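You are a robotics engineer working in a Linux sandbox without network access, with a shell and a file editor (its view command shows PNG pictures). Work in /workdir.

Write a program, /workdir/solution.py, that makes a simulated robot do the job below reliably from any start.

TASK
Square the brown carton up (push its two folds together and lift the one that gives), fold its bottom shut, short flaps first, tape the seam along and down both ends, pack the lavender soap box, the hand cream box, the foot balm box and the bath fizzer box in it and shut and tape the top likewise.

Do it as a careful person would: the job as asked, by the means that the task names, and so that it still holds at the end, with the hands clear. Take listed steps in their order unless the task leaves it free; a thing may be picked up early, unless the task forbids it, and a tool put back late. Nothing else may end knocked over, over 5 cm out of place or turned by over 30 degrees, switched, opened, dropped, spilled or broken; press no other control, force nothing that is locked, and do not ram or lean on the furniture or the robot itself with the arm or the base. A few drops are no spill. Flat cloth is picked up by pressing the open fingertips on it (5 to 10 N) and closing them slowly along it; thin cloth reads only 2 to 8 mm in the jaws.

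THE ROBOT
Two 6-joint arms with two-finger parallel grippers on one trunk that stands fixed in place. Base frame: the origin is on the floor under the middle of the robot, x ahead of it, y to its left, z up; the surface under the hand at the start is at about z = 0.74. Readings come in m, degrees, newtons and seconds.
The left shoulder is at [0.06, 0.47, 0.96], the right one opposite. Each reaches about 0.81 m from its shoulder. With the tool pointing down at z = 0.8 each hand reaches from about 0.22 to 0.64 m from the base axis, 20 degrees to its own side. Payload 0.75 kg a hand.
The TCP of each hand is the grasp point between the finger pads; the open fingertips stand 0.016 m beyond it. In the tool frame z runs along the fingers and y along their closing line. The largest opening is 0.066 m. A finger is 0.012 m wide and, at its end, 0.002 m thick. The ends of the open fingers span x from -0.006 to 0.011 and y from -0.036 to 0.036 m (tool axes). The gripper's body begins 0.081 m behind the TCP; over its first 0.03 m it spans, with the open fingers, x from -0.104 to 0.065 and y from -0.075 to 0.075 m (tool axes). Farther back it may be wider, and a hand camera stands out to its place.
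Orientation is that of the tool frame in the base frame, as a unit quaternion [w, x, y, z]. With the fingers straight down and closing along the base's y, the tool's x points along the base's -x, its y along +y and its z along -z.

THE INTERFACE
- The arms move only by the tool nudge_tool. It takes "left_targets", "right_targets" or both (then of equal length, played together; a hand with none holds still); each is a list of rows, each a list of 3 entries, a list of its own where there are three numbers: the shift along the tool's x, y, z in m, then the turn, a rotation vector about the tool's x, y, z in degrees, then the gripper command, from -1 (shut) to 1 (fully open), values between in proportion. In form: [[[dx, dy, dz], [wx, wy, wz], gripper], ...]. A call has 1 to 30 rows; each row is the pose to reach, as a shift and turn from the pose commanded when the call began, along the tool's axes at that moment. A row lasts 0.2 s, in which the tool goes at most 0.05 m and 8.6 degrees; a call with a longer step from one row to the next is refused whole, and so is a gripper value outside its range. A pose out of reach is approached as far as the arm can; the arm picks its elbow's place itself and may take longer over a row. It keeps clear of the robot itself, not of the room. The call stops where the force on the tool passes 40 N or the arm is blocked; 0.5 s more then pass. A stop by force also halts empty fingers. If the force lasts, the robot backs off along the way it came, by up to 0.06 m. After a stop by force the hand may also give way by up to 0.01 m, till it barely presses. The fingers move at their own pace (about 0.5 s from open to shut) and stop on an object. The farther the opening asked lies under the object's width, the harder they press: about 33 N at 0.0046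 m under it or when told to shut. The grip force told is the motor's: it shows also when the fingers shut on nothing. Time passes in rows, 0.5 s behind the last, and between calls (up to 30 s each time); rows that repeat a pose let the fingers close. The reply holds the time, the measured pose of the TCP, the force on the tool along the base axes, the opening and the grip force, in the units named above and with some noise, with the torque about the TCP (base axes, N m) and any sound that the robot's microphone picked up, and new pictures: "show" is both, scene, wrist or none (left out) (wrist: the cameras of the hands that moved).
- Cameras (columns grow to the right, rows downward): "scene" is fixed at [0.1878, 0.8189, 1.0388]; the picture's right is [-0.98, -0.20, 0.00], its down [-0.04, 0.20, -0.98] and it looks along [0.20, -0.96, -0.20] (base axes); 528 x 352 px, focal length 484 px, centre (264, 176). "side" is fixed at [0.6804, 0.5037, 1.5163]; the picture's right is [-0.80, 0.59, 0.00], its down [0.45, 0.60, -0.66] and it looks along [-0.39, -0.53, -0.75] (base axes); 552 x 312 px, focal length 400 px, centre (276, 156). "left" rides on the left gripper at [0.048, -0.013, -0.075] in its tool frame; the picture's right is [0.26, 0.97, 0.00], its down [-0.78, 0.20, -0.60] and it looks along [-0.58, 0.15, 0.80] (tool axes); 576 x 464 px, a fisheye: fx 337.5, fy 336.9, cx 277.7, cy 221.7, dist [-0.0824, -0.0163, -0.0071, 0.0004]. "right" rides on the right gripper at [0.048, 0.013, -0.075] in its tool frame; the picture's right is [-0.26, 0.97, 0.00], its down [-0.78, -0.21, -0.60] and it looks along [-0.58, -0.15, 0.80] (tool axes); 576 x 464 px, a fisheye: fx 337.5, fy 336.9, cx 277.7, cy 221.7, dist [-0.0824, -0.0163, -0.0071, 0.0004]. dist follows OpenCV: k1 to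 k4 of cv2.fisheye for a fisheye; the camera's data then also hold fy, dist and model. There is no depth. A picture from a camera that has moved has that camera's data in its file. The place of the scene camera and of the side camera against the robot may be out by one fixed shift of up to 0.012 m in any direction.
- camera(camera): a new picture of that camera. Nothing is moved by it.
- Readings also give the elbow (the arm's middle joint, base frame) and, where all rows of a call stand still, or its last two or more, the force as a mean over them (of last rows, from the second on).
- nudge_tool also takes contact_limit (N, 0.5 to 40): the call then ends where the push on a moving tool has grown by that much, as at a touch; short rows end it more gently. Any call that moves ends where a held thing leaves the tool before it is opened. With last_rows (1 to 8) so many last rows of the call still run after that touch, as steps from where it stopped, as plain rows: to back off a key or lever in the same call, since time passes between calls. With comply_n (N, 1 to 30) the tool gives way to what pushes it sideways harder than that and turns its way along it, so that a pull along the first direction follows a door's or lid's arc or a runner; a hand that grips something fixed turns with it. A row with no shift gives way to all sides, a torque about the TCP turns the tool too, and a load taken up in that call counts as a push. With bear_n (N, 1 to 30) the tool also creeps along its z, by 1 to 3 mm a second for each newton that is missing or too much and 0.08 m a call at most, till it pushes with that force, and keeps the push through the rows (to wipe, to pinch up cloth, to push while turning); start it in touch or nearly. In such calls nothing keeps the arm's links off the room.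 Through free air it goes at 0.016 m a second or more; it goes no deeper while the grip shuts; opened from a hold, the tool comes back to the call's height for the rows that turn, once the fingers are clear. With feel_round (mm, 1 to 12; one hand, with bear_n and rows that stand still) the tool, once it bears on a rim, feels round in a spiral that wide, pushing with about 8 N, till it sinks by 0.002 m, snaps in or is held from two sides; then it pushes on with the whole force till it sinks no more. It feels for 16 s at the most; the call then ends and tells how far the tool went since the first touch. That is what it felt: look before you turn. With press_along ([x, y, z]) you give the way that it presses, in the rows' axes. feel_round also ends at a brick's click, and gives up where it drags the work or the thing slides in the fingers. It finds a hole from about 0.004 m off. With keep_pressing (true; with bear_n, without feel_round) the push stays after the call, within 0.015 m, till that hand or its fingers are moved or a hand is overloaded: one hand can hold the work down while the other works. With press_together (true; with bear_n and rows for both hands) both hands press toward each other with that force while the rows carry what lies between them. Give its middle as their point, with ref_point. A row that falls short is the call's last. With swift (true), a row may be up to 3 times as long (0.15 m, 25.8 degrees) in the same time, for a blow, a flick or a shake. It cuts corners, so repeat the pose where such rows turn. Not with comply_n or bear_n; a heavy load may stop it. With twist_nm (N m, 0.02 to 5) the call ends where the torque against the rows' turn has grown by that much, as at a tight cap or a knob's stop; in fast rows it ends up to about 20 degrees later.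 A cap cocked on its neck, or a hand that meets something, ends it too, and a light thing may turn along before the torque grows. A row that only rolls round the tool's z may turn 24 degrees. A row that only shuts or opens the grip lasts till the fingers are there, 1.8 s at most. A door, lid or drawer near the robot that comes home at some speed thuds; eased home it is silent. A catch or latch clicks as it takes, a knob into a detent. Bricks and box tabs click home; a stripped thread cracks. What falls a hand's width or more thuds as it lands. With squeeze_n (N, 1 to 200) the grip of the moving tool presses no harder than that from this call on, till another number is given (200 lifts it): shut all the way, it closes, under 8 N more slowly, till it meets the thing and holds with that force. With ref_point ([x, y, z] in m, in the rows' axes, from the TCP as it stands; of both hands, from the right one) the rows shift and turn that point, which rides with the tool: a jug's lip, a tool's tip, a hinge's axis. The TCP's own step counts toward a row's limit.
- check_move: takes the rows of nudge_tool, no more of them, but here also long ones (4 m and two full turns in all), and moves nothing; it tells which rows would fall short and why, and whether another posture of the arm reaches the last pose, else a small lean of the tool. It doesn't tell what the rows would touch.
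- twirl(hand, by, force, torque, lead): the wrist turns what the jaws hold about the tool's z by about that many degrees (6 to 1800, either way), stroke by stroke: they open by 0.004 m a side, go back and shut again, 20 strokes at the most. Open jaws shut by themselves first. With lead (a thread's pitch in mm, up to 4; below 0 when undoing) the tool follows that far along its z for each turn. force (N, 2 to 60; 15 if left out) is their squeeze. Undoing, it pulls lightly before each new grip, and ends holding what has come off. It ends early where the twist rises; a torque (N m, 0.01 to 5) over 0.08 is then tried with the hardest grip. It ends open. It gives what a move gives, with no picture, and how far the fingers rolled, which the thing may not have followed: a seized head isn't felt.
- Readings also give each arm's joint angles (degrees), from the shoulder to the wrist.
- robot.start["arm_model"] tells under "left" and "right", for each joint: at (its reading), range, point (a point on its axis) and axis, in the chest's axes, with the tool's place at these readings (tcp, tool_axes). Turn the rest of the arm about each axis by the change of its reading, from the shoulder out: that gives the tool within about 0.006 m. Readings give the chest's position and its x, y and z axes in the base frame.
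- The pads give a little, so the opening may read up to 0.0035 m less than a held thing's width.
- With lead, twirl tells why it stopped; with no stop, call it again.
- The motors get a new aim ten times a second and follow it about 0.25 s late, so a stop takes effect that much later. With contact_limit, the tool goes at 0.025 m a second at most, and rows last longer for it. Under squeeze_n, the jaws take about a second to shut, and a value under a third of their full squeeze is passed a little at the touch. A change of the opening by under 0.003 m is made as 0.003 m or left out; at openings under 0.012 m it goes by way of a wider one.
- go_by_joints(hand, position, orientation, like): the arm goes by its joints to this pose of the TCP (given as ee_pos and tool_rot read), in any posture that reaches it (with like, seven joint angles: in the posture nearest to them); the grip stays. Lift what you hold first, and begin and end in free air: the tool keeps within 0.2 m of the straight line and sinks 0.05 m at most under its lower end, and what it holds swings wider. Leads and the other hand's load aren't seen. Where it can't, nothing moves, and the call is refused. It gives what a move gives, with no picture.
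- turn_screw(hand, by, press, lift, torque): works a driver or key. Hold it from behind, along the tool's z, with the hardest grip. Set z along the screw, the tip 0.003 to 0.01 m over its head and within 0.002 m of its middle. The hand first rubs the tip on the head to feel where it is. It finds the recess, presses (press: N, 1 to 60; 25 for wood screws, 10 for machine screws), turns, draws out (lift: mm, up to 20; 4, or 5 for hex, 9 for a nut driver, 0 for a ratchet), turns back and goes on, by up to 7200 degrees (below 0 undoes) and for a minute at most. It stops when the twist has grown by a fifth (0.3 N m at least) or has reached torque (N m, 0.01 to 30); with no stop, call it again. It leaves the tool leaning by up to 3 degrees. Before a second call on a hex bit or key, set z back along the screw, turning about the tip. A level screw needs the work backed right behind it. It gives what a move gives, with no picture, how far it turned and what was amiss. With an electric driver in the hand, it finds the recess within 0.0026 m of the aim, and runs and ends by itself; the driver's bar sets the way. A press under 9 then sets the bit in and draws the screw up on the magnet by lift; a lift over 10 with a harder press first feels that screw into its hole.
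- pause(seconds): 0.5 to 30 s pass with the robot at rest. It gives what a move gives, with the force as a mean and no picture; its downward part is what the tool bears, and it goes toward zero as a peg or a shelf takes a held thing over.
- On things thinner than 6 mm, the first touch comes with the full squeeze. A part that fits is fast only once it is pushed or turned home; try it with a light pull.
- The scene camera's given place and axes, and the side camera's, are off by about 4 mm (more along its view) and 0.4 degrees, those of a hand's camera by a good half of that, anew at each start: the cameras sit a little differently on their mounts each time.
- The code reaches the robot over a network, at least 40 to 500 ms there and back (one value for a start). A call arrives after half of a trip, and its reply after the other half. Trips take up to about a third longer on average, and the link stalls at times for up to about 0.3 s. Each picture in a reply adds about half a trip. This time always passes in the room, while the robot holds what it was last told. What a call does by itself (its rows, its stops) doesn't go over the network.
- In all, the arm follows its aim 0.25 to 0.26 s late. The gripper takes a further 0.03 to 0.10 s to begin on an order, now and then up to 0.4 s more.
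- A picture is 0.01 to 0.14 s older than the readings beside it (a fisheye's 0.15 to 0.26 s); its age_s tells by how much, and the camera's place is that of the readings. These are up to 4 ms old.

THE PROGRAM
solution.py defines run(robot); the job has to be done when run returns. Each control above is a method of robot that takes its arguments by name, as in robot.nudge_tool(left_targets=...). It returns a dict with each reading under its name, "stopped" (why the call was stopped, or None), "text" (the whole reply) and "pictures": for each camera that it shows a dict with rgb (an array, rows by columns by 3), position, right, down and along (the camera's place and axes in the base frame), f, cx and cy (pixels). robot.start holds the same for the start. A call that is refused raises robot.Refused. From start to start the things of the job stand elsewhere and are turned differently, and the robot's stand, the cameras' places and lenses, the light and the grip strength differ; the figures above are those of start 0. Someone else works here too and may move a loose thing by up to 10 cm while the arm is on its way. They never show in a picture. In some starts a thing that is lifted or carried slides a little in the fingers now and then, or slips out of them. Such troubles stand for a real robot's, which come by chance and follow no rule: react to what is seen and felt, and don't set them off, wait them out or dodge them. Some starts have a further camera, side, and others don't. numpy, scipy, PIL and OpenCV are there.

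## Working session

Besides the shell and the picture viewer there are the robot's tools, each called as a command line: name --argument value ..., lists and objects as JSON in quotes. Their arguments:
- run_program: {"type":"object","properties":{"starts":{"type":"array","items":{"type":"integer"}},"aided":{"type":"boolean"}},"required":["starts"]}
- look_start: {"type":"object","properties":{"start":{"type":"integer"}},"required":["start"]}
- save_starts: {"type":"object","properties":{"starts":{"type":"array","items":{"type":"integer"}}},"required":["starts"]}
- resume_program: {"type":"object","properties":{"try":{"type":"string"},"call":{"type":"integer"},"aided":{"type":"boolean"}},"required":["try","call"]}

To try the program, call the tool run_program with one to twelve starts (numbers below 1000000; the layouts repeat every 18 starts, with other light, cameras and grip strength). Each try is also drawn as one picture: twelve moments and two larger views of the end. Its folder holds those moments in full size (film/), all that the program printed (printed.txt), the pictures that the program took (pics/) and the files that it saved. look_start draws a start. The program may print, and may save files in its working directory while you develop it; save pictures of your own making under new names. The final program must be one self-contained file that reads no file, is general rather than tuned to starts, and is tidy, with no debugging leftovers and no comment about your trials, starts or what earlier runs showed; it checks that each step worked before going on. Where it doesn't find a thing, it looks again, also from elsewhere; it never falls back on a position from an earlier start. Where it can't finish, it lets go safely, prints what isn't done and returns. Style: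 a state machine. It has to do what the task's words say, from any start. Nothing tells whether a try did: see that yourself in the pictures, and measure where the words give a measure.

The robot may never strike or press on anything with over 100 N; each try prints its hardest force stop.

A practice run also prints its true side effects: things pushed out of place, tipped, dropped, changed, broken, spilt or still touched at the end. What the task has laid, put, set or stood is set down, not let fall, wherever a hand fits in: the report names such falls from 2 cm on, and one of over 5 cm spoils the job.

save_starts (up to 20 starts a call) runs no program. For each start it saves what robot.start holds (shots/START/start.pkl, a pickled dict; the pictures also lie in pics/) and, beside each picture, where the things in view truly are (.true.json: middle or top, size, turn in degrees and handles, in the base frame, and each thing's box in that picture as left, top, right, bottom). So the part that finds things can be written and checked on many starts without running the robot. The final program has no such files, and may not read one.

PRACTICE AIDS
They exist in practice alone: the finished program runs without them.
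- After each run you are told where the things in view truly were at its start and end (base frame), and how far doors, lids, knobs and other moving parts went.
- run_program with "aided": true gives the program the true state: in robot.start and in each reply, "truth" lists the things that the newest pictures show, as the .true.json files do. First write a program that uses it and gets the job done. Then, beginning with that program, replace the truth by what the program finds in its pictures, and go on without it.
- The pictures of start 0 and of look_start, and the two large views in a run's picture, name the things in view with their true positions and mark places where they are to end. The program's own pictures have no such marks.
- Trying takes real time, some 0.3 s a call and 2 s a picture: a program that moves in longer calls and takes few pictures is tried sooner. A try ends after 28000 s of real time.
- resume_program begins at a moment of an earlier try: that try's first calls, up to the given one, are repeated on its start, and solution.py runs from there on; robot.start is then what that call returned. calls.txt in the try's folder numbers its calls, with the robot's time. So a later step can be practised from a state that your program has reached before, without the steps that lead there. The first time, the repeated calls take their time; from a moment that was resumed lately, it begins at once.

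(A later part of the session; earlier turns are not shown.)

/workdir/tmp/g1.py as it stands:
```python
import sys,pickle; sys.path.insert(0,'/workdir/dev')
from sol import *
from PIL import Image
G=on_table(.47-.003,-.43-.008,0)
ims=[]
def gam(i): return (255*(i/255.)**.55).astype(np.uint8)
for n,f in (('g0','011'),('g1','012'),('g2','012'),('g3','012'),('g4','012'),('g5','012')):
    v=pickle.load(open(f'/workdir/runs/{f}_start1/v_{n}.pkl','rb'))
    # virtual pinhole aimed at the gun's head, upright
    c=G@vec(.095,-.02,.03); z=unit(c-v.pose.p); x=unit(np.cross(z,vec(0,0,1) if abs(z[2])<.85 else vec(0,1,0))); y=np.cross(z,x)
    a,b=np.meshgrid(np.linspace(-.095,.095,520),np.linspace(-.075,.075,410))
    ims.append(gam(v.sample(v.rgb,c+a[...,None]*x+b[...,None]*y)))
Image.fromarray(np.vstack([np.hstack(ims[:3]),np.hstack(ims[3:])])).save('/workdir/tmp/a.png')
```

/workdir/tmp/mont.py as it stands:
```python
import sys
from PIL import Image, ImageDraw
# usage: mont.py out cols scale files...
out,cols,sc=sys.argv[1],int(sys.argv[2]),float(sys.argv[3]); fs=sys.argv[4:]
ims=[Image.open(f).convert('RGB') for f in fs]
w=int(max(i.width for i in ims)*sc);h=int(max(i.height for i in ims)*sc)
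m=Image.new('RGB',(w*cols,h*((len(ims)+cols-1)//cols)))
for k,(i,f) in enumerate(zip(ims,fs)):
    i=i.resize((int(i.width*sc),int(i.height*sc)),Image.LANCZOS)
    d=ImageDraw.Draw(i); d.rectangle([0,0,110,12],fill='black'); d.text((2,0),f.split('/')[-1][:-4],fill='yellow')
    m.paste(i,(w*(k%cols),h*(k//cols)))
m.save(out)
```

```bash
cd /workdir; cat src/80_job.py
```

```text
# ----------------------------------------------------------------- the job

SQUARING_PLACE, CREASING_PLACE = on_table(0.39, -0.05, -90), on_table(0.38, -0.1, 110)
CLOSING_PLACE, PACKING_PLACE = on_table(0.375, -0.11, 165), on_table(0.32, 0.01, 185)


class Job(Workbench):
    """The state machine. Each state is a method that returns the name of the next one."""

    def __init__(self, robot):
        super().__init__(robot)
        self.tray_home = None
        self.visits = Counter()

    def step(self, state):
        print(state.replace("_", " "))
        self.visits[state] += 1
        return getattr(self, state)()

    def survey(self):
        """Look over the table from high up and find the flat carton and the tray roughly."""
        self.views, self.sightings = [], []
        for y, tilt in ((0.16, -20), (0.16, -38), (0.44, -20)):
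            self.move(Pose((0.28, y, 1.08), aim(0, tilt)), Pose((0.28, -y - 0.04, 1.08), aim(0, tilt)), speed=0.2)
            self.views += [self.look(hand) for hand in HANDS]
        (self.flat, flat_score), (self.tray, tray_score) = (max(map(spot, self.views), key=lambda found: found[1])
                                                            for spot in (spot_flat, spot_tray))
        expect(min(flat_score, tray_score) > 0.25, "the flat carton or the tray does not show")
        self.table = Table(self.views, [self.flat @ corners_of(*FLAT_BLOCK), self.tray @ TRAY_SHAPE])
        return "calibrate"

    def calibrate(self):
        """Learn how far the motors' readings are out: the right arm's from the flat carton, the left's from the tray."""
        expect(self.sight("right", "flat", 9) > 4, "the right camera cannot make out the flat carton")
        expect(self.sight("left", "tray", 9) > 4, "the left camera cannot make out the tray")
        self.learn()
        return "take_stock"

    def take_stock(self):
        """Find the tape gun and the boxes, and map the free part of the table."""
        self.find_gun([view for view in self.views if view.hand == "right"])
        self.table = Table(self.views, [self.flat @ corners_of(*FLAT_BLOCK), self.tray @ TRAY_SHAPE]
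                           + [self.gun @ corners_of(*part) for part in GUN_PARTS])
        self.find_boxes([view for view in self.views if view.hand == "left"][-5:], BOXES)
        self.tray_home = self.tray
        return "clear_tray"

    def clear_tray(self):
        """Slide the tray to the left, out of the carton's way."""
        def room(tray):
            return min(self.clearance(tray @ block_points(*TRAY_BLOCK), "tray", *BOXES) / 0.02, self.table.depth([tray.p]) / 0.005 - 17)

        x, y = self.tray.p[:2]
        goals = [on_table(a, b, self.tray.yaw) for b in np.arange(0.34, y + 0.04, -0.015)
                 for a in sorted(np.arange(0.34, 0.52, 0.02), key=lambda a: abs(a - np.clip(x, 0.38, 0.44)))]
        goal = easiest(goals, room)
        if goal:
            self.forget("tray")
            self.slide_tray(goal)
            views = self.inspect("left", self.tray @ TRAY_SHAPE, 3)
            self.find_tray(views)
            self.find_boxes(views, BOXES)
        return "align_flat"

    def squaring_ease(self, flat):
        opened = Carton(flat @ lying(0), ON_FLAPS)
        room = min(self.clearance(flat @ block_points(*FLAT_BLOCK), "carton") / 0.015, 
                   self.table.depth(flat @ [(NEAR_FOLD, 0, 0), (FAR_FOLD, 0, 0)]) / 0.01 - 7)
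        ease = room > 0 and min(room, self.ease(squaring_plan(flat) + straightening_plan(flat, 40), "carton"))
        plans = pinching_plans(opened, ["right"], [0], swinging_up(opened, CREASING_PLACE @ Pose(R=rot_z(180))), SWING_BEND)
        return ease and min(ease, max((self.ease(plan, "carton") for plan in plans), default=0))

    def align_flat(self):
        """Drag the flat carton to where both hands can work on its folds."""
        places = [moved(SQUARING_PLACE, x, y, yaw) for x in np.arange(-0.09, 0.12, 0.015) for y in np.arange(-0.135, 0.1, 0.015)
                  for yaw in (0, -10, 10, -20, 20)]
        goal = easiest(by_distance(places, SQUARING_PLACE), self.squaring_ease)
        expect(goal, "there is no room to square the carton")
        if self.squaring_ease(self.flat) < 0.5 * self.squaring_ease(goal):
            way = slide_way(self.flat, goal, lambda place: self.clearance(place @ block_points(*FLAT_BLOCK), "carton"))
            expect(way, "there is no way to drag the flat carton")
            axes = {hand: [aim(SIDE[hand] * heading, tilt, roll) for tilt in (25, 12, 35) for heading in (70, 40, 90) for roll in (180, 90, -90)]
                    for hand in HANDS}
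            self.forget("flat")
            if self.slide([self.flat] + way, {hand: product([(x, 0, FLAT_TOP)], axes[hand]) for hand, x in zip(HANDS, (-0.03, 0.17))}, 10, "carton"):
                self.flat = goal
            else:
                way = [Pose(place.p + (place.R - self.flat.R) @ FLAT_MIDDLE, self.flat.R) for place in [self.flat] + way[:9]]
                expect(self.slide(way, {"right": product([FLAT_MIDDLE], axes["right"])}, 10, "carton"), "the flat carton is out of reach")
                self.flat = way[-1]
        return "sight_flat"

    def sight_flat(self):
        """Let both cameras see the flat carton, which also ties the two arms' errors together."""
        self.park("left")
        found = [self.sight(hand, "flat", 3) for hand in HANDS[::-1]]
        expect(found[0], "the flat carton does not show")
        self.learn()
        return "open_flat" if found[1] and self.squaring_ease(self.flat) > 0 else "align_flat"

    def open_flat(self):
        """Push the two folds together and lift the far one, which gives."""
        flat, force = self.flat, 6 + 4 * self.visits["open_flat"]
        for (hand, _, poses), opening in zip(squaring_plan(flat), (SHUT, OPEN)):
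            self.go(hand, poses, opening)
        self.move(backstop(flat, -0.109, 0.02), poke(flat, 0.248, 0.02), speed=0.06)
        self.settle(*HANDS)
        self.move(backstop(flat, -0.109, 0.0025, 0, 4), poke(flat, 0.248, 0.007, 0, 7), speed=0.025)
        touches = backstop(flat, -0.09, 0.0025, 10, 4), poke(flat, 0.248, 0.007, 3, 7)
        self.move(*touches, speed=0.02)
        near, far = ((flat.inv() @ (self.arms[hand].pose @ touch.point))[0] for hand, touch in zip(HANDS, touches))
        expect(abs(far - near - 0.337) < 0.012, "the fingers are not on both folds")
        self.move(backstop(flat, near, 0.0025, max(0.7 * force, 10), 5), poke(flat, far - 0.001, 0.025, force, 1), speed=0.03, hold=1)
        self.move(backstop(flat, near, 0.0025, force / 2, 4), [lift_fold(flat, near, a, force) for a in (25, 45, 65, 90)], speed=0.04)
        self.move(backstop(flat, near, 0.0025, 0, 3), [lift_fold(flat, near, a, 2) for a in (75, 60, 45, 33)], speed=0.06)
        self.move(backstop(flat, near - 0.04, 0.05), lift_fold(flat, near, 33, 0).shifted(flat.R @ (0.03, 0, 0.05)), speed=0.08)
        self.carton = Carton(flat @ Pose((near - NEAR_FOLD, 0, 0)) @ lying(49), ON_FLAPS, skew=49)
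        try:
            self.find_carton(skew=12)
        except Trouble:
            self.carton = None
            raise
        return "straighten"

    def straighten(self):
        """Bend the walls well past square, so that they spring back to it."""
        flat, first = self.carton.rim @ lying(self.carton.skew).inv(), min(90 - self.carton.skew, 80)
        for (hand, _, poses), opening in zip(straightening_plan(flat, first), (SHUT, OPEN)):
            self.go(hand, poses, opening)
        self.move(backstop(flat, -0.112, 0.004), straddle(flat, NEAR_FOLD, first, back=0.02, up=0.005), speed=0.05)
        self.move(backstop(flat, NEAR_FOLD, 0.0025, 2, 4), speed=0.025)
        stages = [(angle, 7, 3) for angle in np.linspace(first + 5, 85, 4)] + [(94, 8, 5), (94, 7, 18)]
        self.move(backstop(flat, NEAR_FOLD, 0.0025, 5, 4), [straddle(flat, NEAR_FOLD, *stage) for stage in stages], speed=0.06)
        self.move([backstop(flat, x, z) for x, z in ((-0.12, 0.015), (-0.16, 0.09), (-0.2, 0.16))], speed=0.12)
        angle = 94
        for stages in (((100, 5, 18), (112, 3, 16)),) + (((124, 1, 12), (136, 1, 12)),) * 3:
            flat = flat.shifted(self.right.miss(straddle(flat, NEAR_FOLD, angle)) * (1, 1, 0))
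            self.move(right=[straddle(flat, NEAR_FOLD, max(a, angle), *forces) for a, *forces in stages], speed=0.05)
            height = (self.right.pose @ UPPER_FINGER)[2] - TABLE - 2 * BOARD
            angle = max(180 - np.degrees(np.arcsin(min(1, height / WIDTH))), 104)
            if angle > 132:
                break
        self.wait(4)
        flat = flat.shifted(self.right.miss(straddle(flat, NEAR_FOLD, angle)) * (1, 1, 0))
        self.move(right=[straddle(flat, NEAR_FOLD, a, 0, 2) for a in (125, 112, 100, 88)] + [straddle(flat, NEAR_FOLD, 86, up=0.06)], speed=0.05)
        self.carton = Carton(flat @ lying(0), ON_FLAPS)
        self.find_carton(skew=10)
        expect(abs(self.carton.skew) < 9, "the carton is not square yet")
        return "stand_up"

    def stand_up(self):
        """Swing the lying carton up by a flap, bottom upward."""
        carton = self.carton
        for yaw, y, x in product((-70, -90), (-0.1, -0.14, -0.06, -0.19), (0.38, 0.35, 0.42)):
            rims = swinging_up(carton, on_table(x, y, yaw))
            if (self.carton_room(rims[-1]) > 0.5 and all(self.clearance(carton.at(rim).points(), "carton") > 0.01 for rim in rims[2:])
                    and self.pinch(["right"], [0], rims, SWING_BEND)):
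                self.find_carton()
                return "fold_short_flaps"
        raise Trouble("the lying carton is out of reach")

    def closing_ease(self, carton):
        """For the bottom: long flaps, tape and turning over. For the top, where it cannot be moved in between: all flaps and tape."""
        plan = folding_plan(carton.rim, min(carton.angles[::2]) - 5) + taping_plan(carton.rim)
        if carton.depth == ON_BOTTOM:
            return self.ease(creasing_plan(carton) + plan, "carton")
        shut = Carton(carton.rim, carton.depth, [90] * 4)
        swept = np.vstack([shut.at(flipped(shut, angle, 0.02)).points() for angle in (45, 90, 135)])
        return min(self.ease(plan + flipping_plan(shut), "carton"), self.clearance(swept, "carton") / 0.015)

    def fold_short_flaps(self):
        """Fold both short flaps in and crease them, so that they stay down."""
        if self.carton.depth == ON_FLAPS:
            self.place_carton(lambda carton: self.ease(creasing_plan(carton), "carton"), CREASING_PLACE)
        else:
            self.place_carton(self.closing_ease, CLOSING_PLACE)
        carton = self.carton
        for hand, _, poses in creasing_plan(carton):
            self.go(hand, poses, 0.054)
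        self.work(crease, carton, (0, 0.055, 0.054, 0.015), speed=0.06)
        self.settle(*HANDS, within=0.003)
        self.work(crease, carton, *[(angle, radius, 0.054, 0, force) for angle, radius, force in (
            (0, 0.055, 0), (20, 0.052, 2), (45, 0.048, 3), (70, 0.044, 5), (90, 0.04, 6), (110, 0.038, 6))], speed=0.05)
        for angle, opening in ((130, 0.036), (150, 0.024), (160, 0.016)):
            self.work(crease, carton, (angle, 0.036, opening, 0, 7), opening=opening, speed=0.02, hold=2, squeeze_n=15)
        self.wait(5)
        self.work(crease, carton, (130, 0.036, 0.054), (90, 0.04, 0.054), (50, 0.05, 0.054, 0.02), opening=0.054, speed=0.06, squeeze_n=200)
        self.rise(*HANDS, height=0.045)
        self.carton.angles[1::2] = 90
        return "fold_long_flaps"

    def fold_long_flaps(self):
        """Fold both long flaps over and leave the left hand holding them down."""
        self.find_carton()
        if self.carton.depth == ON_FLAPS:
            self.place_carton(self.closing_ease, CLOSING_PLACE)
        rim, first = self.carton.rim, min(self.carton.angles[::2]) - 5
        for (hand, _, poses), opening in zip(folding_plan(rim, first), (OPEN, SHUT)):
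            self.go(hand, poses, opening)
        self.work(fold, rim, (first, 0.055, 0.015), speed=0.06)
        self.settle(*HANDS, within=0.003)
        self.work(fold, rim, *[(angle, np.interp(angle, (35, 90), (0.055, 0.043)), 0, np.interp(angle, (-60, 35, 90), (0, 4, 8)))
                               for angle in np.linspace(first + 10, 90, 8)], speed=0.05)
        expect(all(self.arms[hand].miss(fold(rim, hand, 90, 0.043))[2] < 0.012 for hand in HANDS), "the long flaps do not go down")
        self.move([hold_seam(rim, *stage) for stage in ((0, 7, 7), (42, 7, 7), (42, 0, 15))], turn=20, hold=1)
        self.left.holds = "flaps"
        self.carton.angles[::2] = 90
        self.move(right=[fold(rim, "right", 90, 0.04, 0.01), fold(rim, "right", 90, 0.04, 0.06).shifted(rim.R @ (0, 0.04, 0))], speed=0.06)
        return "fetch_gun"

    def fetch_gun(self):
        """Take the tape gun by its handle, with the fingertips on the table, so that it always sits the same in the hand."""
        self.find_carton()
        for _ in range(3):
            grasp = self.gun @ GUN_GRASP
            self.go("right", [grasp.shifted(0, 0, 0.09), grasp], OPEN)
            place, share = fit_gun([self.look("right")], self.gun)
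            if share > 0.4 and place.gap(self.gun)[0] < 0.015:
                break
            self.find_gun([])
        else:
            raise Trouble("the tape gun does not lie where it was seen")
        self.gun, grasp = place, place @ GUN_GRASP
        self.move(right=[grasp.shifted(0, 0, 0.05), grasp.shifted(0, 0, 0.01)], speed=0.06, opening=0.046)
        self.settle("right")
        self.move(right=Touch(grasp, FINGERTIP, np.eye(3), FINGERTIP, (0, 0, 6)), speed=0.025, hold=1)
        self.grip("right", SHUT, 6)
        expect(abs(self.right.width - HANDLE_WIDTH) < 0.005, "the fingers are not on the gun's handle")
        self.right.holds, self.right.load = "tape gun", GUN_LOAD
        self.move(right=[grasp, grasp.shifted(0, 0, 0.14)], speed=0.05, hold=2)
        return "tape"

    def tape(self):
        """Lead the gun up the far wall and along the seam."""
        rim = self.carton.rim
        self.go("right", taping_plan(rim)[0][2])
        stroke = self.stroke = Stroke(self, rim, (-0.15, -0.03, -3, 0, 0))
        stroke.run((-0.128, -0.04, -3, 0, 0))
        stroke.correct(ALL_AXES)
        for x in np.arange(0.002, 0.03, 0.004) - END_WALL:
            stroke.run((x, -0.04, -3, 3, 0), speed=0.018)
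            stroke.correct(ALONG_WALL)
            if stroke.twist() > 0.0005:
                break
        for z in (-0.015, 0.006, SEAM + 0.003):
            stroke.run((x, z, -3, 3, 0), speed=0.018)
            stroke.correct(ALONG_WALL, 0.003)
        stroke.run((max(x, -0.096), SEAM + 0.003, -3, 2, 0), (-0.09, SEAM, -3, 1, -6), speed=0.018)
        for x in (-0.075, -0.045, -0.012):
            stroke.run((x, SEAM, -3, 1, -7))
            stroke.correct(ALONG_TOP)
        self.rise("left", height=0.075)
        self.move([hold_down(rim, 0.06), hold_down(rim, 0, 3), hold_down(rim, 0, 16)], speed=0.06, hold=1)
        for x in (0.03, 0.07, 0.096):
            stroke.run((x, SEAM, -3, 1, -7))
            stroke.correct(ALONG_TOP)
        return "tape_end"

    def tape_end(self):
        """Lead the gun down the near wall and tip it back, which cuts the tape."""
        stroke = self.stroke
        stroke.run((0.102, SEAM, -3, 1, -5), (0.102, SEAM, 30, 0, -3), (0.102, SEAM, 60, 0, -2))
        stroke.correct(ALONG_TOP)
        stroke.run((0.118, SEAM - 0.002, 63, 0, -1), (0.126, 0, 66, 0, 0), (0.124, -0.014, 66, 0, 0), speed=0.018)
        stroke.correct(ALL_AXES)
        for z in (-0.016, -0.028, -0.04):
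            stroke.run((END_WALL, z, 66, -5, 0), speed=0.015)
            stroke.correct(ALONG_WALL)
        for lean in range(56, 10, -10):
            stroke.run((END_WALL, -0.04, lean, -4, 0))
            stroke.correct(ALONG_WALL, 0.01)
            if "snap" in stroke.heard:
                break
        stroke.extra[:] = 0
        stroke.run((0.135, -0.04, lean, 0, 0))
        stroke.run((0.135, 0.05, lean, 0, 0), (0.05, 0.07, -3, 0, 0), (-0.03, 0.08, -3, 0, 0), speed=0.06)
        return "return_gun"

    def return_gun(self):
        """Lay the tape gun back where it was."""
        grasp = self.gun @ GUN_GRASP
        self.go("right", [grasp.shifted(0, 0, 0.14), grasp])
        self.move(right=grasp, speed=0.05, hold=1)
        self.grip("right", 0.046, 3)
        self.right.holds, self.right.load = None, NO_LOAD
        self.rise("right", height=0.1)
        self.rise("left")
        self.left.holds = None
        return "turn_over" if self.carton.depth == ON_FLAPS else "clear_carton"

    def turn_over(self):
        """Squeeze the carton between the hands and turn it onto its taped bottom."""
        self.find_carton()
        carton = self.carton
        for (hand, _, poses), opening in zip(flipping_plan(carton), (SHUT, OPEN)):
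            self.go(hand, poses, opening)
        self.settle(*HANDS)
        self.work(flip, carton, (0, 0), (0, 0, 0, 8), speed=0.03, hold=1)
        self.work(flip, carton, *[(angle, 0.02, 0, 8) for angle in range(0, 181, 10)], speed=0.08, turn=25)
        self.work(flip, carton, (180, -0.002, 0, 8), speed=0.04, hold=1)
        self.work(flip, carton, (180, 0, 0.04), speed=0.05)
        self.carton = Carton(standing(carton.rim, ON_BOTTOM), ON_BOTTOM)
        self.find_carton()
        return "spread_flaps"

    def packing_ease(self, carton):
        ease = self.ease(packing_plan(carton.rim), "carton")
        blocks = Carton(carton.rim, carton.depth, (-75, 0, -75, 0)).blocks()
        for name, place in self.boxes.items():
            ease = ease and min(ease, max(self.ease(plan, "carton", "tray", *BOXES, besides=blocks)
                                          for plan in picking_plans(place, BOXES[name])))
        return ease

    def spread_flaps(self):
        """Bend the long top flaps outward, to make room for the hand."""
        self.place_carton(lambda carton: self.ease(spreading_plan(carton.rim), "carton") and self.packing_ease(carton),
                          PACKING_PLACE, range(-70, 41, 10))
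        rim = self.carton.rim
        for hand, _, poses in spreading_plan(rim):
            self.go(hand, poses, OPEN)
        self.settle(*HANDS, within=0.003)
        self.work(spread, rim, (0, 0.05, 0.012), speed=0.04)
        self.work(spread, rim, *[(angle, 0.05, 0, min(angle / 30, 4)) for angle in range(10, 151, 20)], speed=0.05)
        self.work(spread, rim, *[(angle,) for angle in range(130, 49, -20)], speed=0.06)
        self.rise(*HANDS, height=0.08)
        self.carton.angles[::2] = -80
        self.find_carton()
        expect(max(self.carton.angles[::2]) < -60, "the long flaps stand in the way")
        return "pack"

    def pack(self):
        """Set the next box into the carton."""
        name = next(iter(self.boxes))
        box, arm, seat = BOXES[name], self.left, box_seat(self.carton.rim, BOXES[name])
        self.park("right")
        for _ in range(3):
            plans = sorted(picking_plans(self.boxes[name], box), key=lambda plan: plan[0][2][1].gap(seat)[1])
            plan = easiest(plans, lambda plan: 3 * self.ease(plan, name, "tray"))
            expect(plan, f"the {name} is out of reach")
            self.go("left", plan[0][2], OPEN)
            place, score = match_top([self.look("left")], box, self.boxes[name], 0.012, range(-6, 7, 2))
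            if score > 0.25:
                break
            self.find_boxes([], [name])
        else:
            raise Trouble(f"the {name} does not lie where it was seen")
        grasp = place @ self.boxes[name].inv() @ plan[0][2][1]
        self.move(grasp.shifted(0, 0, 0.03), speed=0.06, opening=box_opening(box))
        self.settle("left")
        self.move(grasp, speed=0.04)
        self.settle("left")
        self.grip("left", SHUT, 7, squeeze_n=12)
        expect(abs(arm.width - box.size[1]) < 0.006, f"the fingers are not on the {name}")
        arm.holds, arm.load = name, box_grasp(box).inv() @ block_points(*box_block(box))
        self.move(grasp.shifted(0, 0, 0.08), speed=0.08, hold=1)
        self.go("left", [seat.shifted(0, 0, 0.12), seat])
        self.settle("left", within=0.003)
        self.move(seat.shifted(0, 0, 0.02), speed=0.06)
        self.settle("left", within=0.003)
        self.move(seat, speed=0.03, hold=1)
        self.settle("left", within=0.003)
        self.grip("left", box.size[1] + 0.008, 3, squeeze_n=200)
        arm.holds, arm.load = None, NO_LOAD
        del self.boxes[name]
        self.move(seat.shifted(0, 0, 0.12), speed=0.08)
        if self.boxes:
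            return "pack"
        self.find_carton()
        return "fold_short_flaps"

    def clear_carton(self):
        """Slide the finished carton away from where the tray belongs."""
        self.find_carton()
        carton, home = self.carton, Block(self.tray_home, *TRAY_BLOCK)

        def room(rim):
            return min(self.carton_room(rim), home.distance(carton.at(rim).points()) / 0.025)

        if room(carton.rim) < 0.5:
            shifts = sorted(product(np.arange(-0.04, 0.13, 0.02), np.arange(-0.26, 0, 0.02), [0]), key=np.linalg.norm)
            goal = easiest((carton.rim.shifted(shift) for shift in shifts), room)
            expect(goal, "there is no room for the finished carton")
            grips = product([(0, 0, BOARD)], [aim(heading, 20, roll) for heading in (60, 30, 90) for roll in (180, 90, -90)])
            expect(self.slide([carton.rim.toward(goal, t) for t in (0, 0.5, 1)], {"right": grips}, 12, "carton"), "the carton is out of reach")
            self.carton = carton.at(goal)
            self.find_carton()
        return "return_tray"

    def return_tray(self):
        """Slide the tray back to where it stood."""
        for _ in range(3):
            self.find_tray(self.inspect("left", self.tray @ TRAY_SHAPE, 2))
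            if self.tray.gap(self.tray_home)[0] < 0.025:
                return "finish"
            self.slide_tray(Pose(self.tray_home.p, self.tray.R))
        raise Trouble("the tray is not back in its place")

    def finish(self):
        for hand in HANDS:
            self.park(hand)
        return None


def run(robot):
    job, state = Job(robot), "survey"
    while state:
        state = job.step(state)
```

```bash
cd /workdir; cat dev/g1.py dev/cfg.py dev/lab.py; cat tmp/out.sh tmp/ed.py tmp/build.sh
```

```text
"""run the real states with logging; settings in dev/cfg.py"""
from lab import *
import cfg, traceback
J=None
def wrap_method(cls,name,after):
    f=getattr(cls,name)
    def g(*a,**k):
        r=f(*a,**k); after(r,*a,**k); return r
    setattr(cls,name,g)
def draw(view,parts,name):
    im=np.ascontiguousarray(view.rgb).copy()
    for p in outline(view,parts)[1]: cv2.circle(im,(int(p[0]),int(p[1])),1,(255,0,0),-1)
    Image.fromarray(im).save(name)
def fitted(r,c,views,*a,**k):
    n=J.robot.n
    log('   fit#%d'%n,r[0].rim.p,'yaw %.1f skew %.1f'%(r[0].rim.yaw,r[0].skew),np.round(r[0].angles),'share %.2f n %d'%r[1:],'moved',np.round(1e3*(r[0].rim.p-c.rim.p)[:2]))
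    if not os.path.exists('fit_%03d.pkl'%n): pickle.dump((c,views,J.robot.truth),open('fit_%03d.pkl'%n,'wb'))
    for v in views: draw(v,r[0].parts(),'f_%03d_%s.png'%(n,v.hand))
def things(job,tag):
    tap=job.robot; cams=[c for c in ('side','scene') if c in CAMS]
    pic(job,'scene',tag); t=tap.truth; fr=tap.fresh
    if job.carton is None and job.flat is not None:
        F=true_flat(job); log('   flat true',F.p,'%.1f'%F.yaw,'est-true',np.round((job.flat.p-F.p)*1e3),'%.1f'%(job.flat.yaw-F.yaw))
    elif job.carton is not None:
        try: truth_box(job,off=(0,0,0),cams=cams)
        except Exception as e: log('   no truth box',e)
        c=job.carton; log('   est centre',c.rim@vec(0,0,-.0505),'yaw %.1f skew %.1f'%(c.rim.yaw,c.skew),np.round(c.angles))
    if tag in ('take_stock','clear_tray','return_tray','pack'):
        g=t['grey gift tray']; log('   tray true',g['centre'],g['yaw'],'est-true',np.round((job.tray.p-g['centre'])*1e3))
        for n,p in job.boxes.items(): log('   ',n,t[n]['centre'],t[n]['yaw'],np.round((p.p-t[n]['centre'])[:2]*1e3),'%.0f'%(wrap(4*(p.yaw-t[n]['yaw']))/4))
def run(robot):
    global J,CAMS
    J,label=begin(robot); J.robot.verbose=cfg.VERBOSE
    CAMS=getattr(J,'cams',None) or list(robot.start['pictures']); J.cams=CAMS
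    wrap_method(Carton,'fit',fitted)
    if hasattr(cfg,'hook'): cfg.hook(J,globals())
    state=getattr(cfg,'FROM',None) or label or 'survey'; first=True
    try:
        while state and (first or state not in cfg.UNTIL):
            if not first: snap(J,state)
            first=False; t0=time.process_time(); was=state
            state=J.step(state); log('   cpu %.1f'%(time.process_time()-t0))
            if was not in ('survey','fetch_gun','tape'): things(J,was)
        if state: snap(J,state)
    except (Trouble,robot.Refused) as e:
        log('TROUBLE',e,[l.strip() for l in traceback.format_exc().split('\n') if 'sol.py' in l and ' in ' in l][-4:]); st(J); things(J,'trouble')
    except Exception: log(traceback.format_exc())
from lab import *
VERBOSE=True
UNTIL=['turn_over']
def true_rim(J):
    t=J.robot.truth; W=[np.array(t['brown carton'+w]['centre']) for w in ('',' back wall',' left wall',' right wall')]
    yaw=bearing(W[3]-W[2]); yaw+=180*(abs(wrap(yaw-J.carton.rim.yaw))>90)
    return Pose(np.mean(W,0)+(0,0,.0505),rot_z(yaw))
def gun_truth(J):
    t=J.robot.truth.get('tape gun')
    if 'tape gun' not in J.robot.fresh: return ''
    g=J.right.pose@GUN_HOLD.inv(); d=unit(np.array(t['centre'])-t['handles'][0]); m=g.R@unit(vec(.093,.018,0))
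    w=np.cross(m,d); R=Rotation.from_rotvec(w).as_matrix()@g.R; U=true_rim(J)
    roller=U.inv()@(t['centre']+R@(ROLLER-(0,0,.029)))
    return 'TRUE %s rot %s'%(np.round(1e3*roller),np.round(np.degrees(g.R.T@w)[1:],1))
def tape_pics(J):
    U=J.carton.rim
    for k,(hand,pts) in enumerate((('right',block_points((-.105,-.03,-.05),(-.06,.03,0))),('right',block_points((.06,-.03,-.05),(.105,.03,0))))):
        arm=J.arms[hand]; J.grip(hand,OPEN,2); P=viewing_postures(J.space(hand),U@pts,(.16,.3),150,.9)
        sg=-1 if k==0 else 1
        q=max(P,key=lambda q:sg*unit(U.inv()@(arm.place(q)@arm.lens.mount.p)-(sg*.1,0,0))[0]); J.travel(hand,q); v=J.look(hand)
        grid=np.stack(np.meshgrid(np.arange(-.08,.08,.0005),np.arange(-.07,.21,.0005)),-1); y,s=grid[...,0],grid[...,1]
        G=np.stack([sg*np.where(s<0,.1035,.1035-s),y,np.where(s<0,s+.0035,.0035)],-1)
        im=v.sample(v.rgb,U@G).transpose(1,0,2).copy(); im[:8,::20]=(0,0,255); im[:16,140]=(255,0,0)
        Image.fromarray(np.clip(255*(im/255.)**.75,0,255).astype(np.uint8)).save('t_%03d_%s.png'%(J.robot.n,'far' if k==0 else 'near'))
def hook(J,G):
    def after(r,t,*a,**k):
        pic(J,'scene')
        log('#%d'%J.robot.n,np.round(t.station*(1e3,1e3,1,1,1)),'err',np.round(1e3*t.error()),'ex',np.round(t.extra),'w %.1f'%(1e3*t.arm.width),'F',np.round(t.rim.R.T@t.arm.force),gun_truth(J))
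    G['wrap_method'](Stroke,'correct',after)
    def lifted(r,*a): keep(J.look('right'),'lifted'); log(gun_truth(J))
    G['wrap_method'](Job,'fetch_gun',lifted)
    G['wrap_method'](Job,'return_gun',lambda *a:(J.park('left'),tape_pics(J)))
"""dev harness: call counting, truth log, snapshots for resume_program"""
import pickle, builtins, os, time
import numpy as np
import sol
from sol import *
from PIL import Image
np.set_printoptions(precision=3,suppress=True,linewidth=170)
def log(*a):
    with open('log.txt','a') as f: builtins.print(*a,file=f)
class Tap:
    def __init__(s,robot):
        s._r=robot; s.start=robot.start; s.Refused=robot.Refused; s.n=0; s.truth={}; s.fresh=set(); s.last=robot.start; s.verbose=True
        s.take(robot.start)
    def take(s,r):
        if r.get('pictures') and 'truth' in r:
            s.truth.update({t['name']:t for t in r['truth']}); s.fresh={t['name'] for t in r['truth']}
        if 'right_ee_pos' in r: s.last=r
    def __getattr__(s,name):
        f=getattr(s._r,name)
        def g(**kw):
            s.n+=1
            try: r=f(**kw)
            except s.Refused as e:
                log('   REFUSED',s.n,name,e); raise
            s.take(r)
            if name!='camera' and getattr(s,'job',None) and not r.get('stopped'):
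                with open('rec.txt','a') as f_:
                    for h,a in s.job.arms.items():
                        old=a.reply; a.reply=r; qr=a.read_joints(); a.reply=old; qs=inverse(h,a.sent,qr)
                        if qs is not None: builtins.print(s.n,int(h=='right'),*np.round(np.r_[qs,qr,r[h+'_ft_force'],r[h+'_ft_torque']],3),file=f_)
            if name!='camera':
                extra=[l for l in r['text'].split('\n') if l.strip() and not l.startswith(('time','left_','right_','chest','left joints allow','right joints allow','stops so far'))]
                if extra and s.verbose: log('   !',s.n,' | '.join(extra)[:330])
            return r
        return g
def key(r): return '/workdir/snaps/%.1f_%s.pkl'%(r['time'],'_'.join('%.3f'%x for x in list(r['right_ee_pos'])+list(r['left_ee_pos'])))
def nearest(r):
    import glob
    me=np.r_[r['time']*.002,r['right_ee_pos'],r['left_ee_pos']]
    def d(f):
        v=np.array([float(x) for x in os.path.basename(f)[:-4].split('_')]); v[0]*=.002
        return round(np.abs(v-me).max()/.0015),-os.path.getmtime(f)
    f=min(glob.glob('/workdir/snaps/*.pkl'),key=d); assert d(f)[0]<3,(f,d(f)); return f
def snap(job,label):
    tap=job.robot; job.wait(0.5); job.robot=None
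    for a in job.arms.values(): a.reply={k:v for k,v in a.reply.items() if k not in('pictures','truth')}
    pickle.dump((job,label,tap.n,tap.truth),open(key(tap.last),'wb')); job.robot=tap
    log('SNAP',label,'call',tap.n,'t',tap.last['time'])
def begin(robot):
    tap=Tap(robot); sol.print=lambda *a:log('>>',*a)
    if robot.start.get('time',0)>0:
        job,label,tap.n,tr=pickle.load(open(nearest(robot.start),'rb')); tap.truth={**tr,**tap.truth}; job.robot=tap
        for a in job.arms.values(): a.reply=robot.start
        log('resumed',label,tap.n); tap.job=job; return job,label
    tap.job=Job(tap); return tap.job,None
def st(job,tag=''):
    log('#%d t=%.1f %s'%(job.robot.n,job.robot.last['time'],tag),*['%s e%s %.1f° F%s w%.1f'%(h[0],np.round((a.pose.p-a.target.p)*1e3,1),a.pose.gap(a.target)[1],np.round(a.force,1),a.width*1e3) for h,a in job.arms.items()])
def pic(job,cam,name=None):
    p=job.robot.camera(camera=cam)['pictures'][cam]
    Image.fromarray(p['rgb']).save('v_%03d_%s.png'%(job.robot.n,name or cam)); return p
def carton(job,cams=('side',),tag=''):
    fr=set(); tap=job.robot
    for c in cams: pic(job,c,c+('_'+tag if tag else '')); fr|=tap.fresh
    t=tap.truth; c=t.get('brown carton',{})
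    log('   carton#%d'%tap.n,tag,'' if 'brown carton' in fr else 'STALE',c.get('centre'),c.get('yaw'),c.get('tilt'),' '.join('%s=%d'%(''.join(w[0] for w in n.split()[2:]),t[n]['now']) for n in sorted(fr) if 'now' in t[n]))
def keep(view,name):
    Image.fromarray(view.rgb).save('v_%s.png'%name); pickle.dump(view,open('v_%s.pkl'%name,'wb'))
def true_flat(job):
    i=job.robot.truth['brown carton inside']
    return on_table(*i['top'][:2],i['yaw'])@Pose((0,.045,0))
def steps(job,state,until=None):
    """run the state machine with a snapshot before each state"""
    first=True
    while state is not None and state!=until:
        if not first: snap(job,state)
        first=False; t0=time.process_time()
        state=job.step(state); log('   cpu %.1f'%(time.process_time()-t0))
    if state is not None: snap(job,state)
    return state
def truth_things(job,off=(-.003,-.008,0)):
    t=job.robot.truth; job.things={}
    for a in job.arms.values():
        if not hasattr(a,'load'): a.load=np.zeros((0,3))
    for n,x in t.items():
        if 'size' in x and 'centre' in x and 'brown' not in n:
            fr=Pose(np.array(x['centre'])+off,rot_z(x['yaw'])); h=np.array(x['size'])/2
            if 'leaflet' in n:
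                job.things[n]=[Block(fr@Pose((0,-h[1],-h[2]),rot_x(-32)),(-h[0],0,0),(h[0],.2,.32))]
            else: job.things[n]=[Block(fr,-h,h)]
def truth_box(job,off=(-.003,-.008,0),cams=('scene','side'),expect=None):
    """pose of the squared carton from the truth"""
    if expect is not None and type(job.robot._r).__name__=='Fake': return expect
    seen={}
    for c in cams:
        job.robot.camera(camera=c); seen.update({n:job.robot.truth[n] for n in job.robot.fresh})
    P={n[13:] or 'front wall':np.array(x['centre'])+off for n,x in seen.items() if n.startswith('brown') and 'centre' in x}
    M={'front wall':(0,.0717,0),'back wall':(0,-.0717,0),'left wall':(-.1017,0,0),'right wall':(.1017,0,0)}
    A=[M[n] for n in M if n in P]; B=[P[n] for n in M if n in P]
    for w in ('front','back','left','right'):
        for e,sg in (('top',1),('bottom',-1)):
            n='brown carton %s %s flap'%(w,e)
            if n in seen and 'pivot' in seen[n]:
                m=np.array(M[w+' wall']); A.append(m*(.07/.0717 if w in('front','back') else .1/.1017)+(0,0,sg*(.0505 if w in('front','back') else .047))); B.append(np.array(seen[n]['pivot'])+off)
    A,B=np.array(A),np.array(B); R=Rotation.align_vectors(B-B.mean(0),A-A.mean(0))[0].as_matrix(); box=Pose(B.mean(0)-R@A.mean(0),R)
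    log('   box#%d'%job.robot.n,box.p,'yaw %.1f'%box.yaw,'up',box.R[2],'rms %.1f'%(1e3*np.std(box@A-B)),' '.join('%s=%d'%(''.join(w[0] for w in n.split()[2:]),x['now']) for n,x in sorted(seen.items()) if 'now' in x))
    return box
#!/bin/bash
# out.sh cols scale [glob]: newest run's log and montage
d=$(ls -d /workdir/runs/* | sort | tail -1); cut -c1-${W:-190} $d/log.txt; python3 /workdir/tmp/mont.py /workdir/tmp/a.png $1 $2 $d/${3:-v_*.png}
def sub(f,a,b,n=1):
    import glob
    f=glob.glob('/workdir/src/%s*'%f)[0] if not f.startswith('/') else f
    s=open(f).read(); assert s.count(a)==n,(f,a,s.count(a)); open(f,'w').write(s.replace(a,b))
def between(f,a,b,new):
    "replace from the start of a up to the start of b"
    import glob
    f=glob.glob('/workdir/src/%s*'%f)[0] if not f.startswith('/') else f
    s=open(f).read(); assert s.count(a)==1,(f,a,s.count(a)); i=s.index(a); j=s.index(b,i+1) if b else len(s); open(f,'w').write(s[:i]+new+s[j:])
#!/bin/bash
cd /workdir; cat src/*.py > dev/sol.py
```

```bash
cd /workdir; ls runs | tail -5; cut -c1-200 runs/059*/log.txt; cat tmp/h5.py
```

```text
055_start1
056_start1
057_start1
058_start1
059_start1
resumed fetch_gun 275
>> fetch gun
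   fit#282 [ 0.382 -0.109  0.911] yaw 162.6 skew 1.4 [93. 90. 94. 85.] share 0.78 n 396 moved [-7.  2.]
TRUE [-299.  313. -127.] rot [ 3.8 -0. ]
   cpu 1.3
SNAP tape call 296 t 623.8
>> tape
#301 [-128.  -40.   -3.    0.    0.] err [-1. -0. -3.] ex [-3. -7. -7.] w 21.8 F [-2. -2. -2.] TRUE [-122.  -18.  -39.] rot [ 3.6 -0.5]
#303 [-113.  -40.   -3.    3.    0.] err [ 3. -2. -1.] ex [-3. -7. -7.] w 21.8 F [-11.  -5.  -4.] TRUE [-116.  -16.  -42.] rot [3.5 0.7]
#305 [-109.  -40.   -3.    3.    0.] err [ 6. -2. -0.] ex [-3. -7. -7.] w 21.8 F [-10.  -5.  -3.] TRUE [-116.  -18.  -42.] rot [4.2 1.2]
#307 [-106.  -40.   -3.    3.    0.] err [ 7. -3. -1.] ex [-3. -7. -7.] w 22.0 F [-11.  -5.  -5.] TRUE [-114.  -18.  -43.] rot [4.3 1.4]
#309 [-102.  -40.   -3.    3.    0.] err [ 9. -3. -1.] ex [-3. -7. -7.] w 22.0 F [-11.  -4.  -3.] TRUE [-114.  -17.  -42.] rot [4. 2.]
#312 [-97. -40.  -3.   3.   0.] err [ 8. -3.  1.] ex [-3. -8. -8.] w 22.2 F [-10.  -4.  -3.] TRUE [-115.  -19.  -45.] rot [4.6 3.7]
#314 [-94. -40.  -3.   3.   0.] err [ 7. -1.  2.] ex [-3. -8. -8.] w 23.1 F [-10.  -5.  -5.] TRUE [-115.  -19.  -48.] rot [4. 5.]
#317 [-94. -15.  -3.   3.   0.] err [ 3. -1.  2.] ex [-3. -6. -6.] w 23.1 F [-5. -1. -8.] TRUE [-116.  -20.  -22.] rot [4.3 6.6]
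#319 [-94.   6.  -3.   3.   0.] err [ 2.  0. -1.] ex [-3. -6. -6.] w 23.1 F [-3. -2. -7.] TRUE [-113.  -21.    1.] rot [4.3 6.3]
#323 [-94.  18.  -3.   3.   0.] err [-10.  -1.  -2.] ex [-3. -5. -7.] w 21.8 F [ 3.  1. -5.] TRUE [-79. -20.  16.] rot [ 4.5 -0.1]
   ! 325 heard: rip
#330 [-75.  16.  -3.   1.  -7.] err [ 4. -5. -2.] ex [-4. -8. -7.] w 21.8 F [ 1.  1. -1.] TRUE [-75. -12.  13.] rot [ 3.1 -0.3]
   ! 331 heard: rip
   ! 332 heard: rip
#336 [-45.  16.  -3.   1.  -7.] err [ 3. -4. -2.] ex [-4. -8. -7.] w 21.8 F [-2. -2.  2.] TRUE [-41. -11.  14.] rot [ 2.8 -1.2]
   ! 337 heard: rip
#342 [-12.  16.  -3.   1.  -7.] err [ 5. -6. -2.] ex [-3. -8. -7.] w 21.8 F [-2. -3.  2.] TRUE [-10.  -9.  14.] rot [ 2.7 -1.3]
   ! 345 heard: rip
#350 [30. 16. -3.  1. -7.] err [ 5. -6. -2.] ex [-2. -8. -7.] w 21.8 F [-4. -3.  4.] TRUE [ 31. -10.  14.] rot [ 3.  -0.8]
   ! 351 heard: rip, rip
#356 [70. 16. -3.  1. -7.] err [ 6. -6. -2.] ex [-2. -8. -7.] w 21.8 F [-2. -2.  3.] TRUE [ 70. -10.  14.] rot [ 3.2 -1.1]
   ! 357 heard: rip
#362 [96. 16. -3.  1. -7.] err [ 4. -5. -1.] ex [-1. -8. -7.] w 21.8 F [-1. -2.  2.] TRUE [ 99. -11.  15.] rot [ 2.8 -1.3]
   cpu 3.2
SNAP tape_end call 363 t 716.3
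>> tape end
#367 [102.  16.  60.   0.  -2.] err [-2.  2.  3.] ex [-5. -8. -7.] w 22.0 F [-2.  3. -4.] TRUE [ 97. -17.  19.] rot [ 3.1 -3.4]
#370 [124. -14.  66.   0.   0.] err [-1.  4.  0.] ex [-3. -2. -6.] w 22.0 F [ 2. -1. -4.] TRUE [117. -18.  -7.] rot [ 3.2 -3.3]
   ! 371 heard: rip
#372 [115. -16.  66.  -5.   0.] err [ 7. -0.  1.] ex [-3. -2. -6.] w 23.8 F [ 5. -3. -6.] TRUE [116.  -7. -33.] rot [  0.9 -10.5]
#374 [115. -28.  66.  -5.   0.] err [ 7.  1. -1.] ex [-3. -2. -6.] w 23.8 F [ 2. -0. -1.] TRUE [115.  -9. -43.] rot [  1.  -10.5]
#376 [115. -40.  66.  -5.   0.] err [7. 2. 1.] ex [-3. -2. -6.] w 23.8 F [ 2.  2. -2.] TRUE [117. -10. -59.] rot [  0.9 -11.2]
#378 [115. -40.  56.  -4.   0.] err [10. -0. -1.] ex [-3. -2. -6.] w 23.8 F [ 4. -6. -7.] TRUE [116.  -7. -56.] rot [  1.1 -10.7]
#380 [115. -40.  46.  -4.   0.] err [13. -1. -7.] ex [-3. -2. -6.] w 23.8 F [ 3. -5. -6.] TRUE [119.  -6. -51.] rot [  0.7 -11.2]
#382 [115. -40.  36.  -4.   0.] err [14. -2. -9.] ex [-3. -2. -6.] w 23.8 F [ 3. -6. -5.] TRUE [123.  -5. -47.] rot [  0.9 -11. ]
   ! 383 heard: snap
#388 [115. -40.  26.  -4.   0.] err [ 16.  -1. -12.] ex [-3. -8. -8.] w 24.0 F [ 2.  4. -3.] TRUE [127.  -4. -42.] rot [  0.4 -11. ]
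   cpu 2.2
   box#394 [ 0.383 -0.101  0.861] yaw -17.3 up [-0.002 -0.003 -1.   ] rms 1.1 bbf=90 btf=1 bw=91 fbf=91 lbf=103 ltf=0 lw=88 rbf=101 rw=88
   est centre [ 0.382 -0.109  0.861] yaw 162.6 skew 1.4 [93. 90. 94. 85.]
SNAP return_gun call 395 t 766.4
>> return gun
   REFUSED 397 go_by_joints it found no way there; nothing moved
   cpu 1.3
   box#417 [ 0.383 -0.102  0.861] yaw -17.5 up [ 0.001  0.    -1.   ] rms 1.1 bbf=90 btf=1 bw=91 fbf=90 ftf=0 lbf=102 ltf=0 lw=88 rbf=101 rtf=0
   est centre [ 0.382 -0.109  0.861] yaw 162.6 skew 1.4 [93. 90. 94. 85.]
SNAP turn_over call 418 t 817.0
import sys,glob,pickle,time; sys.dont_write_bytecode=True; sys.path.insert(0,'/workdir/dev')
from lab import *
for pat in ('053_start0','053_start2','053_start5','053_start6','053_start8','05[5-9]_start1'):
  for h,hand in enumerate(HANDS):
    D=[]
    for f in glob.glob(f'/workdir/runs/{pat}/rec.txt'):
        a=np.loadtxt(f); a=a[a[:,1]==h]
        for p,v in zip(a,a[1:]):
            q=v[8:14]; e,w,t=links(hand,q); g=gravity_load(hand,q)
            com=t@vec(-.012,0,-.1); ax=[rot_z(q[0])@rot_y(q[1]+q[2])@vec(0,0,1),rot_z(q[0])@rot_y(q[1]+q[2])@rot_z(q[3])@vec(0,1,0),t.R[:,2]]
            tw=[np.cross(com-w,(0,0,-9.))@x for x in ax]
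            D.append(np.r_[v[2:8]-p[2:8],q-v[2:8],0,g,tw])
    D=np.array(D); out=[]
    for k in range(6):
        m=np.abs(D[:,k])>4; A=np.c_[np.ones(m.sum()),D[m,12+k],-np.sign(D[m,k])]; y=D[m,6+k]
        r=least_squares(lambda x:np.r_[A@x-y,.01*x],np.zeros(3),loss='soft_l1',f_scale=.1)
        out.append('%5.2f %5.2f f%.2f s%.2f'%(*r.x,1.5*np.median(np.abs(A@r.x-y))))
    print(pat[-6:],hand[0],m.sum(),' | '.join(out))
```

```bash
cd /workdir; python3 tmp/h5.py; ls runs/059_start1 | head -30; python3 tmp/mont.py tmp/a.png 3 1 runs/057_start1/v_lifted.png runs/058_start1/v_lifted.png runs/059_start1/v_lifted.png 2>&1 | tail -1; ls runs/058_start1 | head -30
```

```text
start0 l 17 -0.05  0.00 f0.05 s0.13 | -1.19  0.24 f0.84 s0.22 | -0.54  0.18 f0.32 s0.17 | -0.22 -1.10 f0.45 s0.13 |  0.13 -0.39 f0.36 s0.21 |  0.12 -0.53 f0.27 s0.35
start0 r 17 -0.02 -0.00 f0.10 s0.10 | -0.79  0.18 f0.75 s0.14 |  1.56 -0.50 f0.43 s0.12 | -0.12 -0.42 f0.32 s0.16 |  0.18  0.05 f0.21 s0.10 |  0.16 -1.07 f0.31 s0.19
start2 l 12  0.04  0.00 f0.06 s0.21 | -0.31  0.05 f0.63 s0.15 |  0.08  0.04 f0.41 s0.22 | -0.19 -1.33 f0.63 s0.32 | -0.35 -0.90 f0.36 s0.20 |  0.12 -2.29 f0.11 s0.16
start2 r 16 -0.03  0.00 f0.27 s0.11 | -0.81  0.20 f0.69 s0.07 |  0.04 -0.01 f0.49 s0.23 | -0.34 -0.94 f0.35 s0.16 |  0.02 -0.17 f0.18 s0.24 |  0.07 -1.70 f0.41 s0.23
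start5 l 14  0.11  0.00 f0.01 s0.06 | -1.56  0.25 f0.92 s0.07 | -1.54  0.59 f0.27 s0.33 | -0.35 -0.67 f0.44 s0.13 | -0.06 -0.57 f0.34 s0.25 |  0.22  3.13 f0.41 s0.40
start5 r 17 -0.03 -0.00 f0.19 s0.09 | -0.03  0.05 f0.52 s0.09 | -0.26  0.04 f0.41 s0.22 |  0.10 -1.59 f0.49 s0.30 | -0.18 -0.85 f0.32 s0.10 | -0.05  2.74 f0.24 s0.39
start6 l 18  0.03  0.00 f0.23 s0.16 | -0.39  0.10 f0.64 s0.24 | -0.38  0.11 f0.28 s0.22 | -0.08 -1.03 f0.30 s0.21 |  0.10 -0.11 f0.26 s0.14 | -0.23 -2.39 f0.38 s0.31
start6 r 19 -0.00  0.00 f0.16 s0.14 |  0.05 -0.00 f0.50 s0.10 | -0.10  0.03 f0.42 s0.15 |  0.24 -0.76 f0.19 s0.26 |  0.06  0.00 f0.26 s0.21 | -0.05  0.45 f0.28 s0.25
start8 l 19  0.09  0.00 f-0.03 s0.11 | -0.72  0.16 f0.71 s0.22 | -0.85  0.34 f0.38 s0.22 | -0.61 -0.59 f0.13 s0.42 | -0.11 -0.43 f0.26 s0.25 |  0.18  1.50 f0.22 s0.45
start8 r 18 -0.02  0.00 f0.18 s0.14 | -0.74  0.19 f0.76 s0.26 |  0.74 -0.28 f0.27 s0.34 |  0.45 -0.40 f0.28 s0.26 |  0.10  0.08 f0.15 s0.22 | -0.21  0.30 f0.19 s0.20
start1 l 47  0.05  0.00 f0.04 s0.15 | -0.99  0.21 f0.88 s0.29 | -0.65  0.17 f0.24 s0.57 | -0.13  0.51 f0.20 s0.40 |  0.15 -0.21 f0.17 s0.35 | -0.01  2.28 f0.16 s0.33
start1 r 66 -0.11  0.00 f0.07 s0.28 | -0.23  0.07 f0.62 s0.41 | -0.60  0.27 f0.31 s0.37 |  0.41 -0.59 f0.32 s0.43 | -0.04 -0.25 f0.30 s0.31 | -0.31 -0.59 f0.33 s0.52
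calls.txt
f_282_right.png
film
film.png
fit_282.pkl
log.txt
pics
printed.txt
rec.txt
solution.py
t_409_far.png
t_414_near.png
v_301_scene.png
v_303_scene.png
v_305_scene.png
v_307_scene.png
v_309_scene.png
v_312_scene.png
v_314_scene.png
v_317_scene.png
v_319_scene.png
v_323_scene.png
v_330_scene.png
v_336_scene.png
v_342_scene.png
v_350_scene.png
v_356_scene.png
v_362_scene.png
v_367_scene.png
v_370_scene.png
FileNotFoundError: [Errno 2] No such file or directory: 'runs/058_start1/v_lifted.png'
calls.txt
film
film.png
log.txt
pics
printed.txt
rec.txt
solution.py
v_290.pkl
v_290.png
v_293.pkl
v_293.png
v_296.pkl
v_296.png
v_299.pkl
v_299.png
v_302.pkl
v_302.png
v_314.pkl
v_314.png
v_317.pkl
v_317.png
v_320.pkl
v_320.png
v_323.pkl
v_323.png
v_326.pkl
v_326.png
v_344.pkl
v_344.png
```

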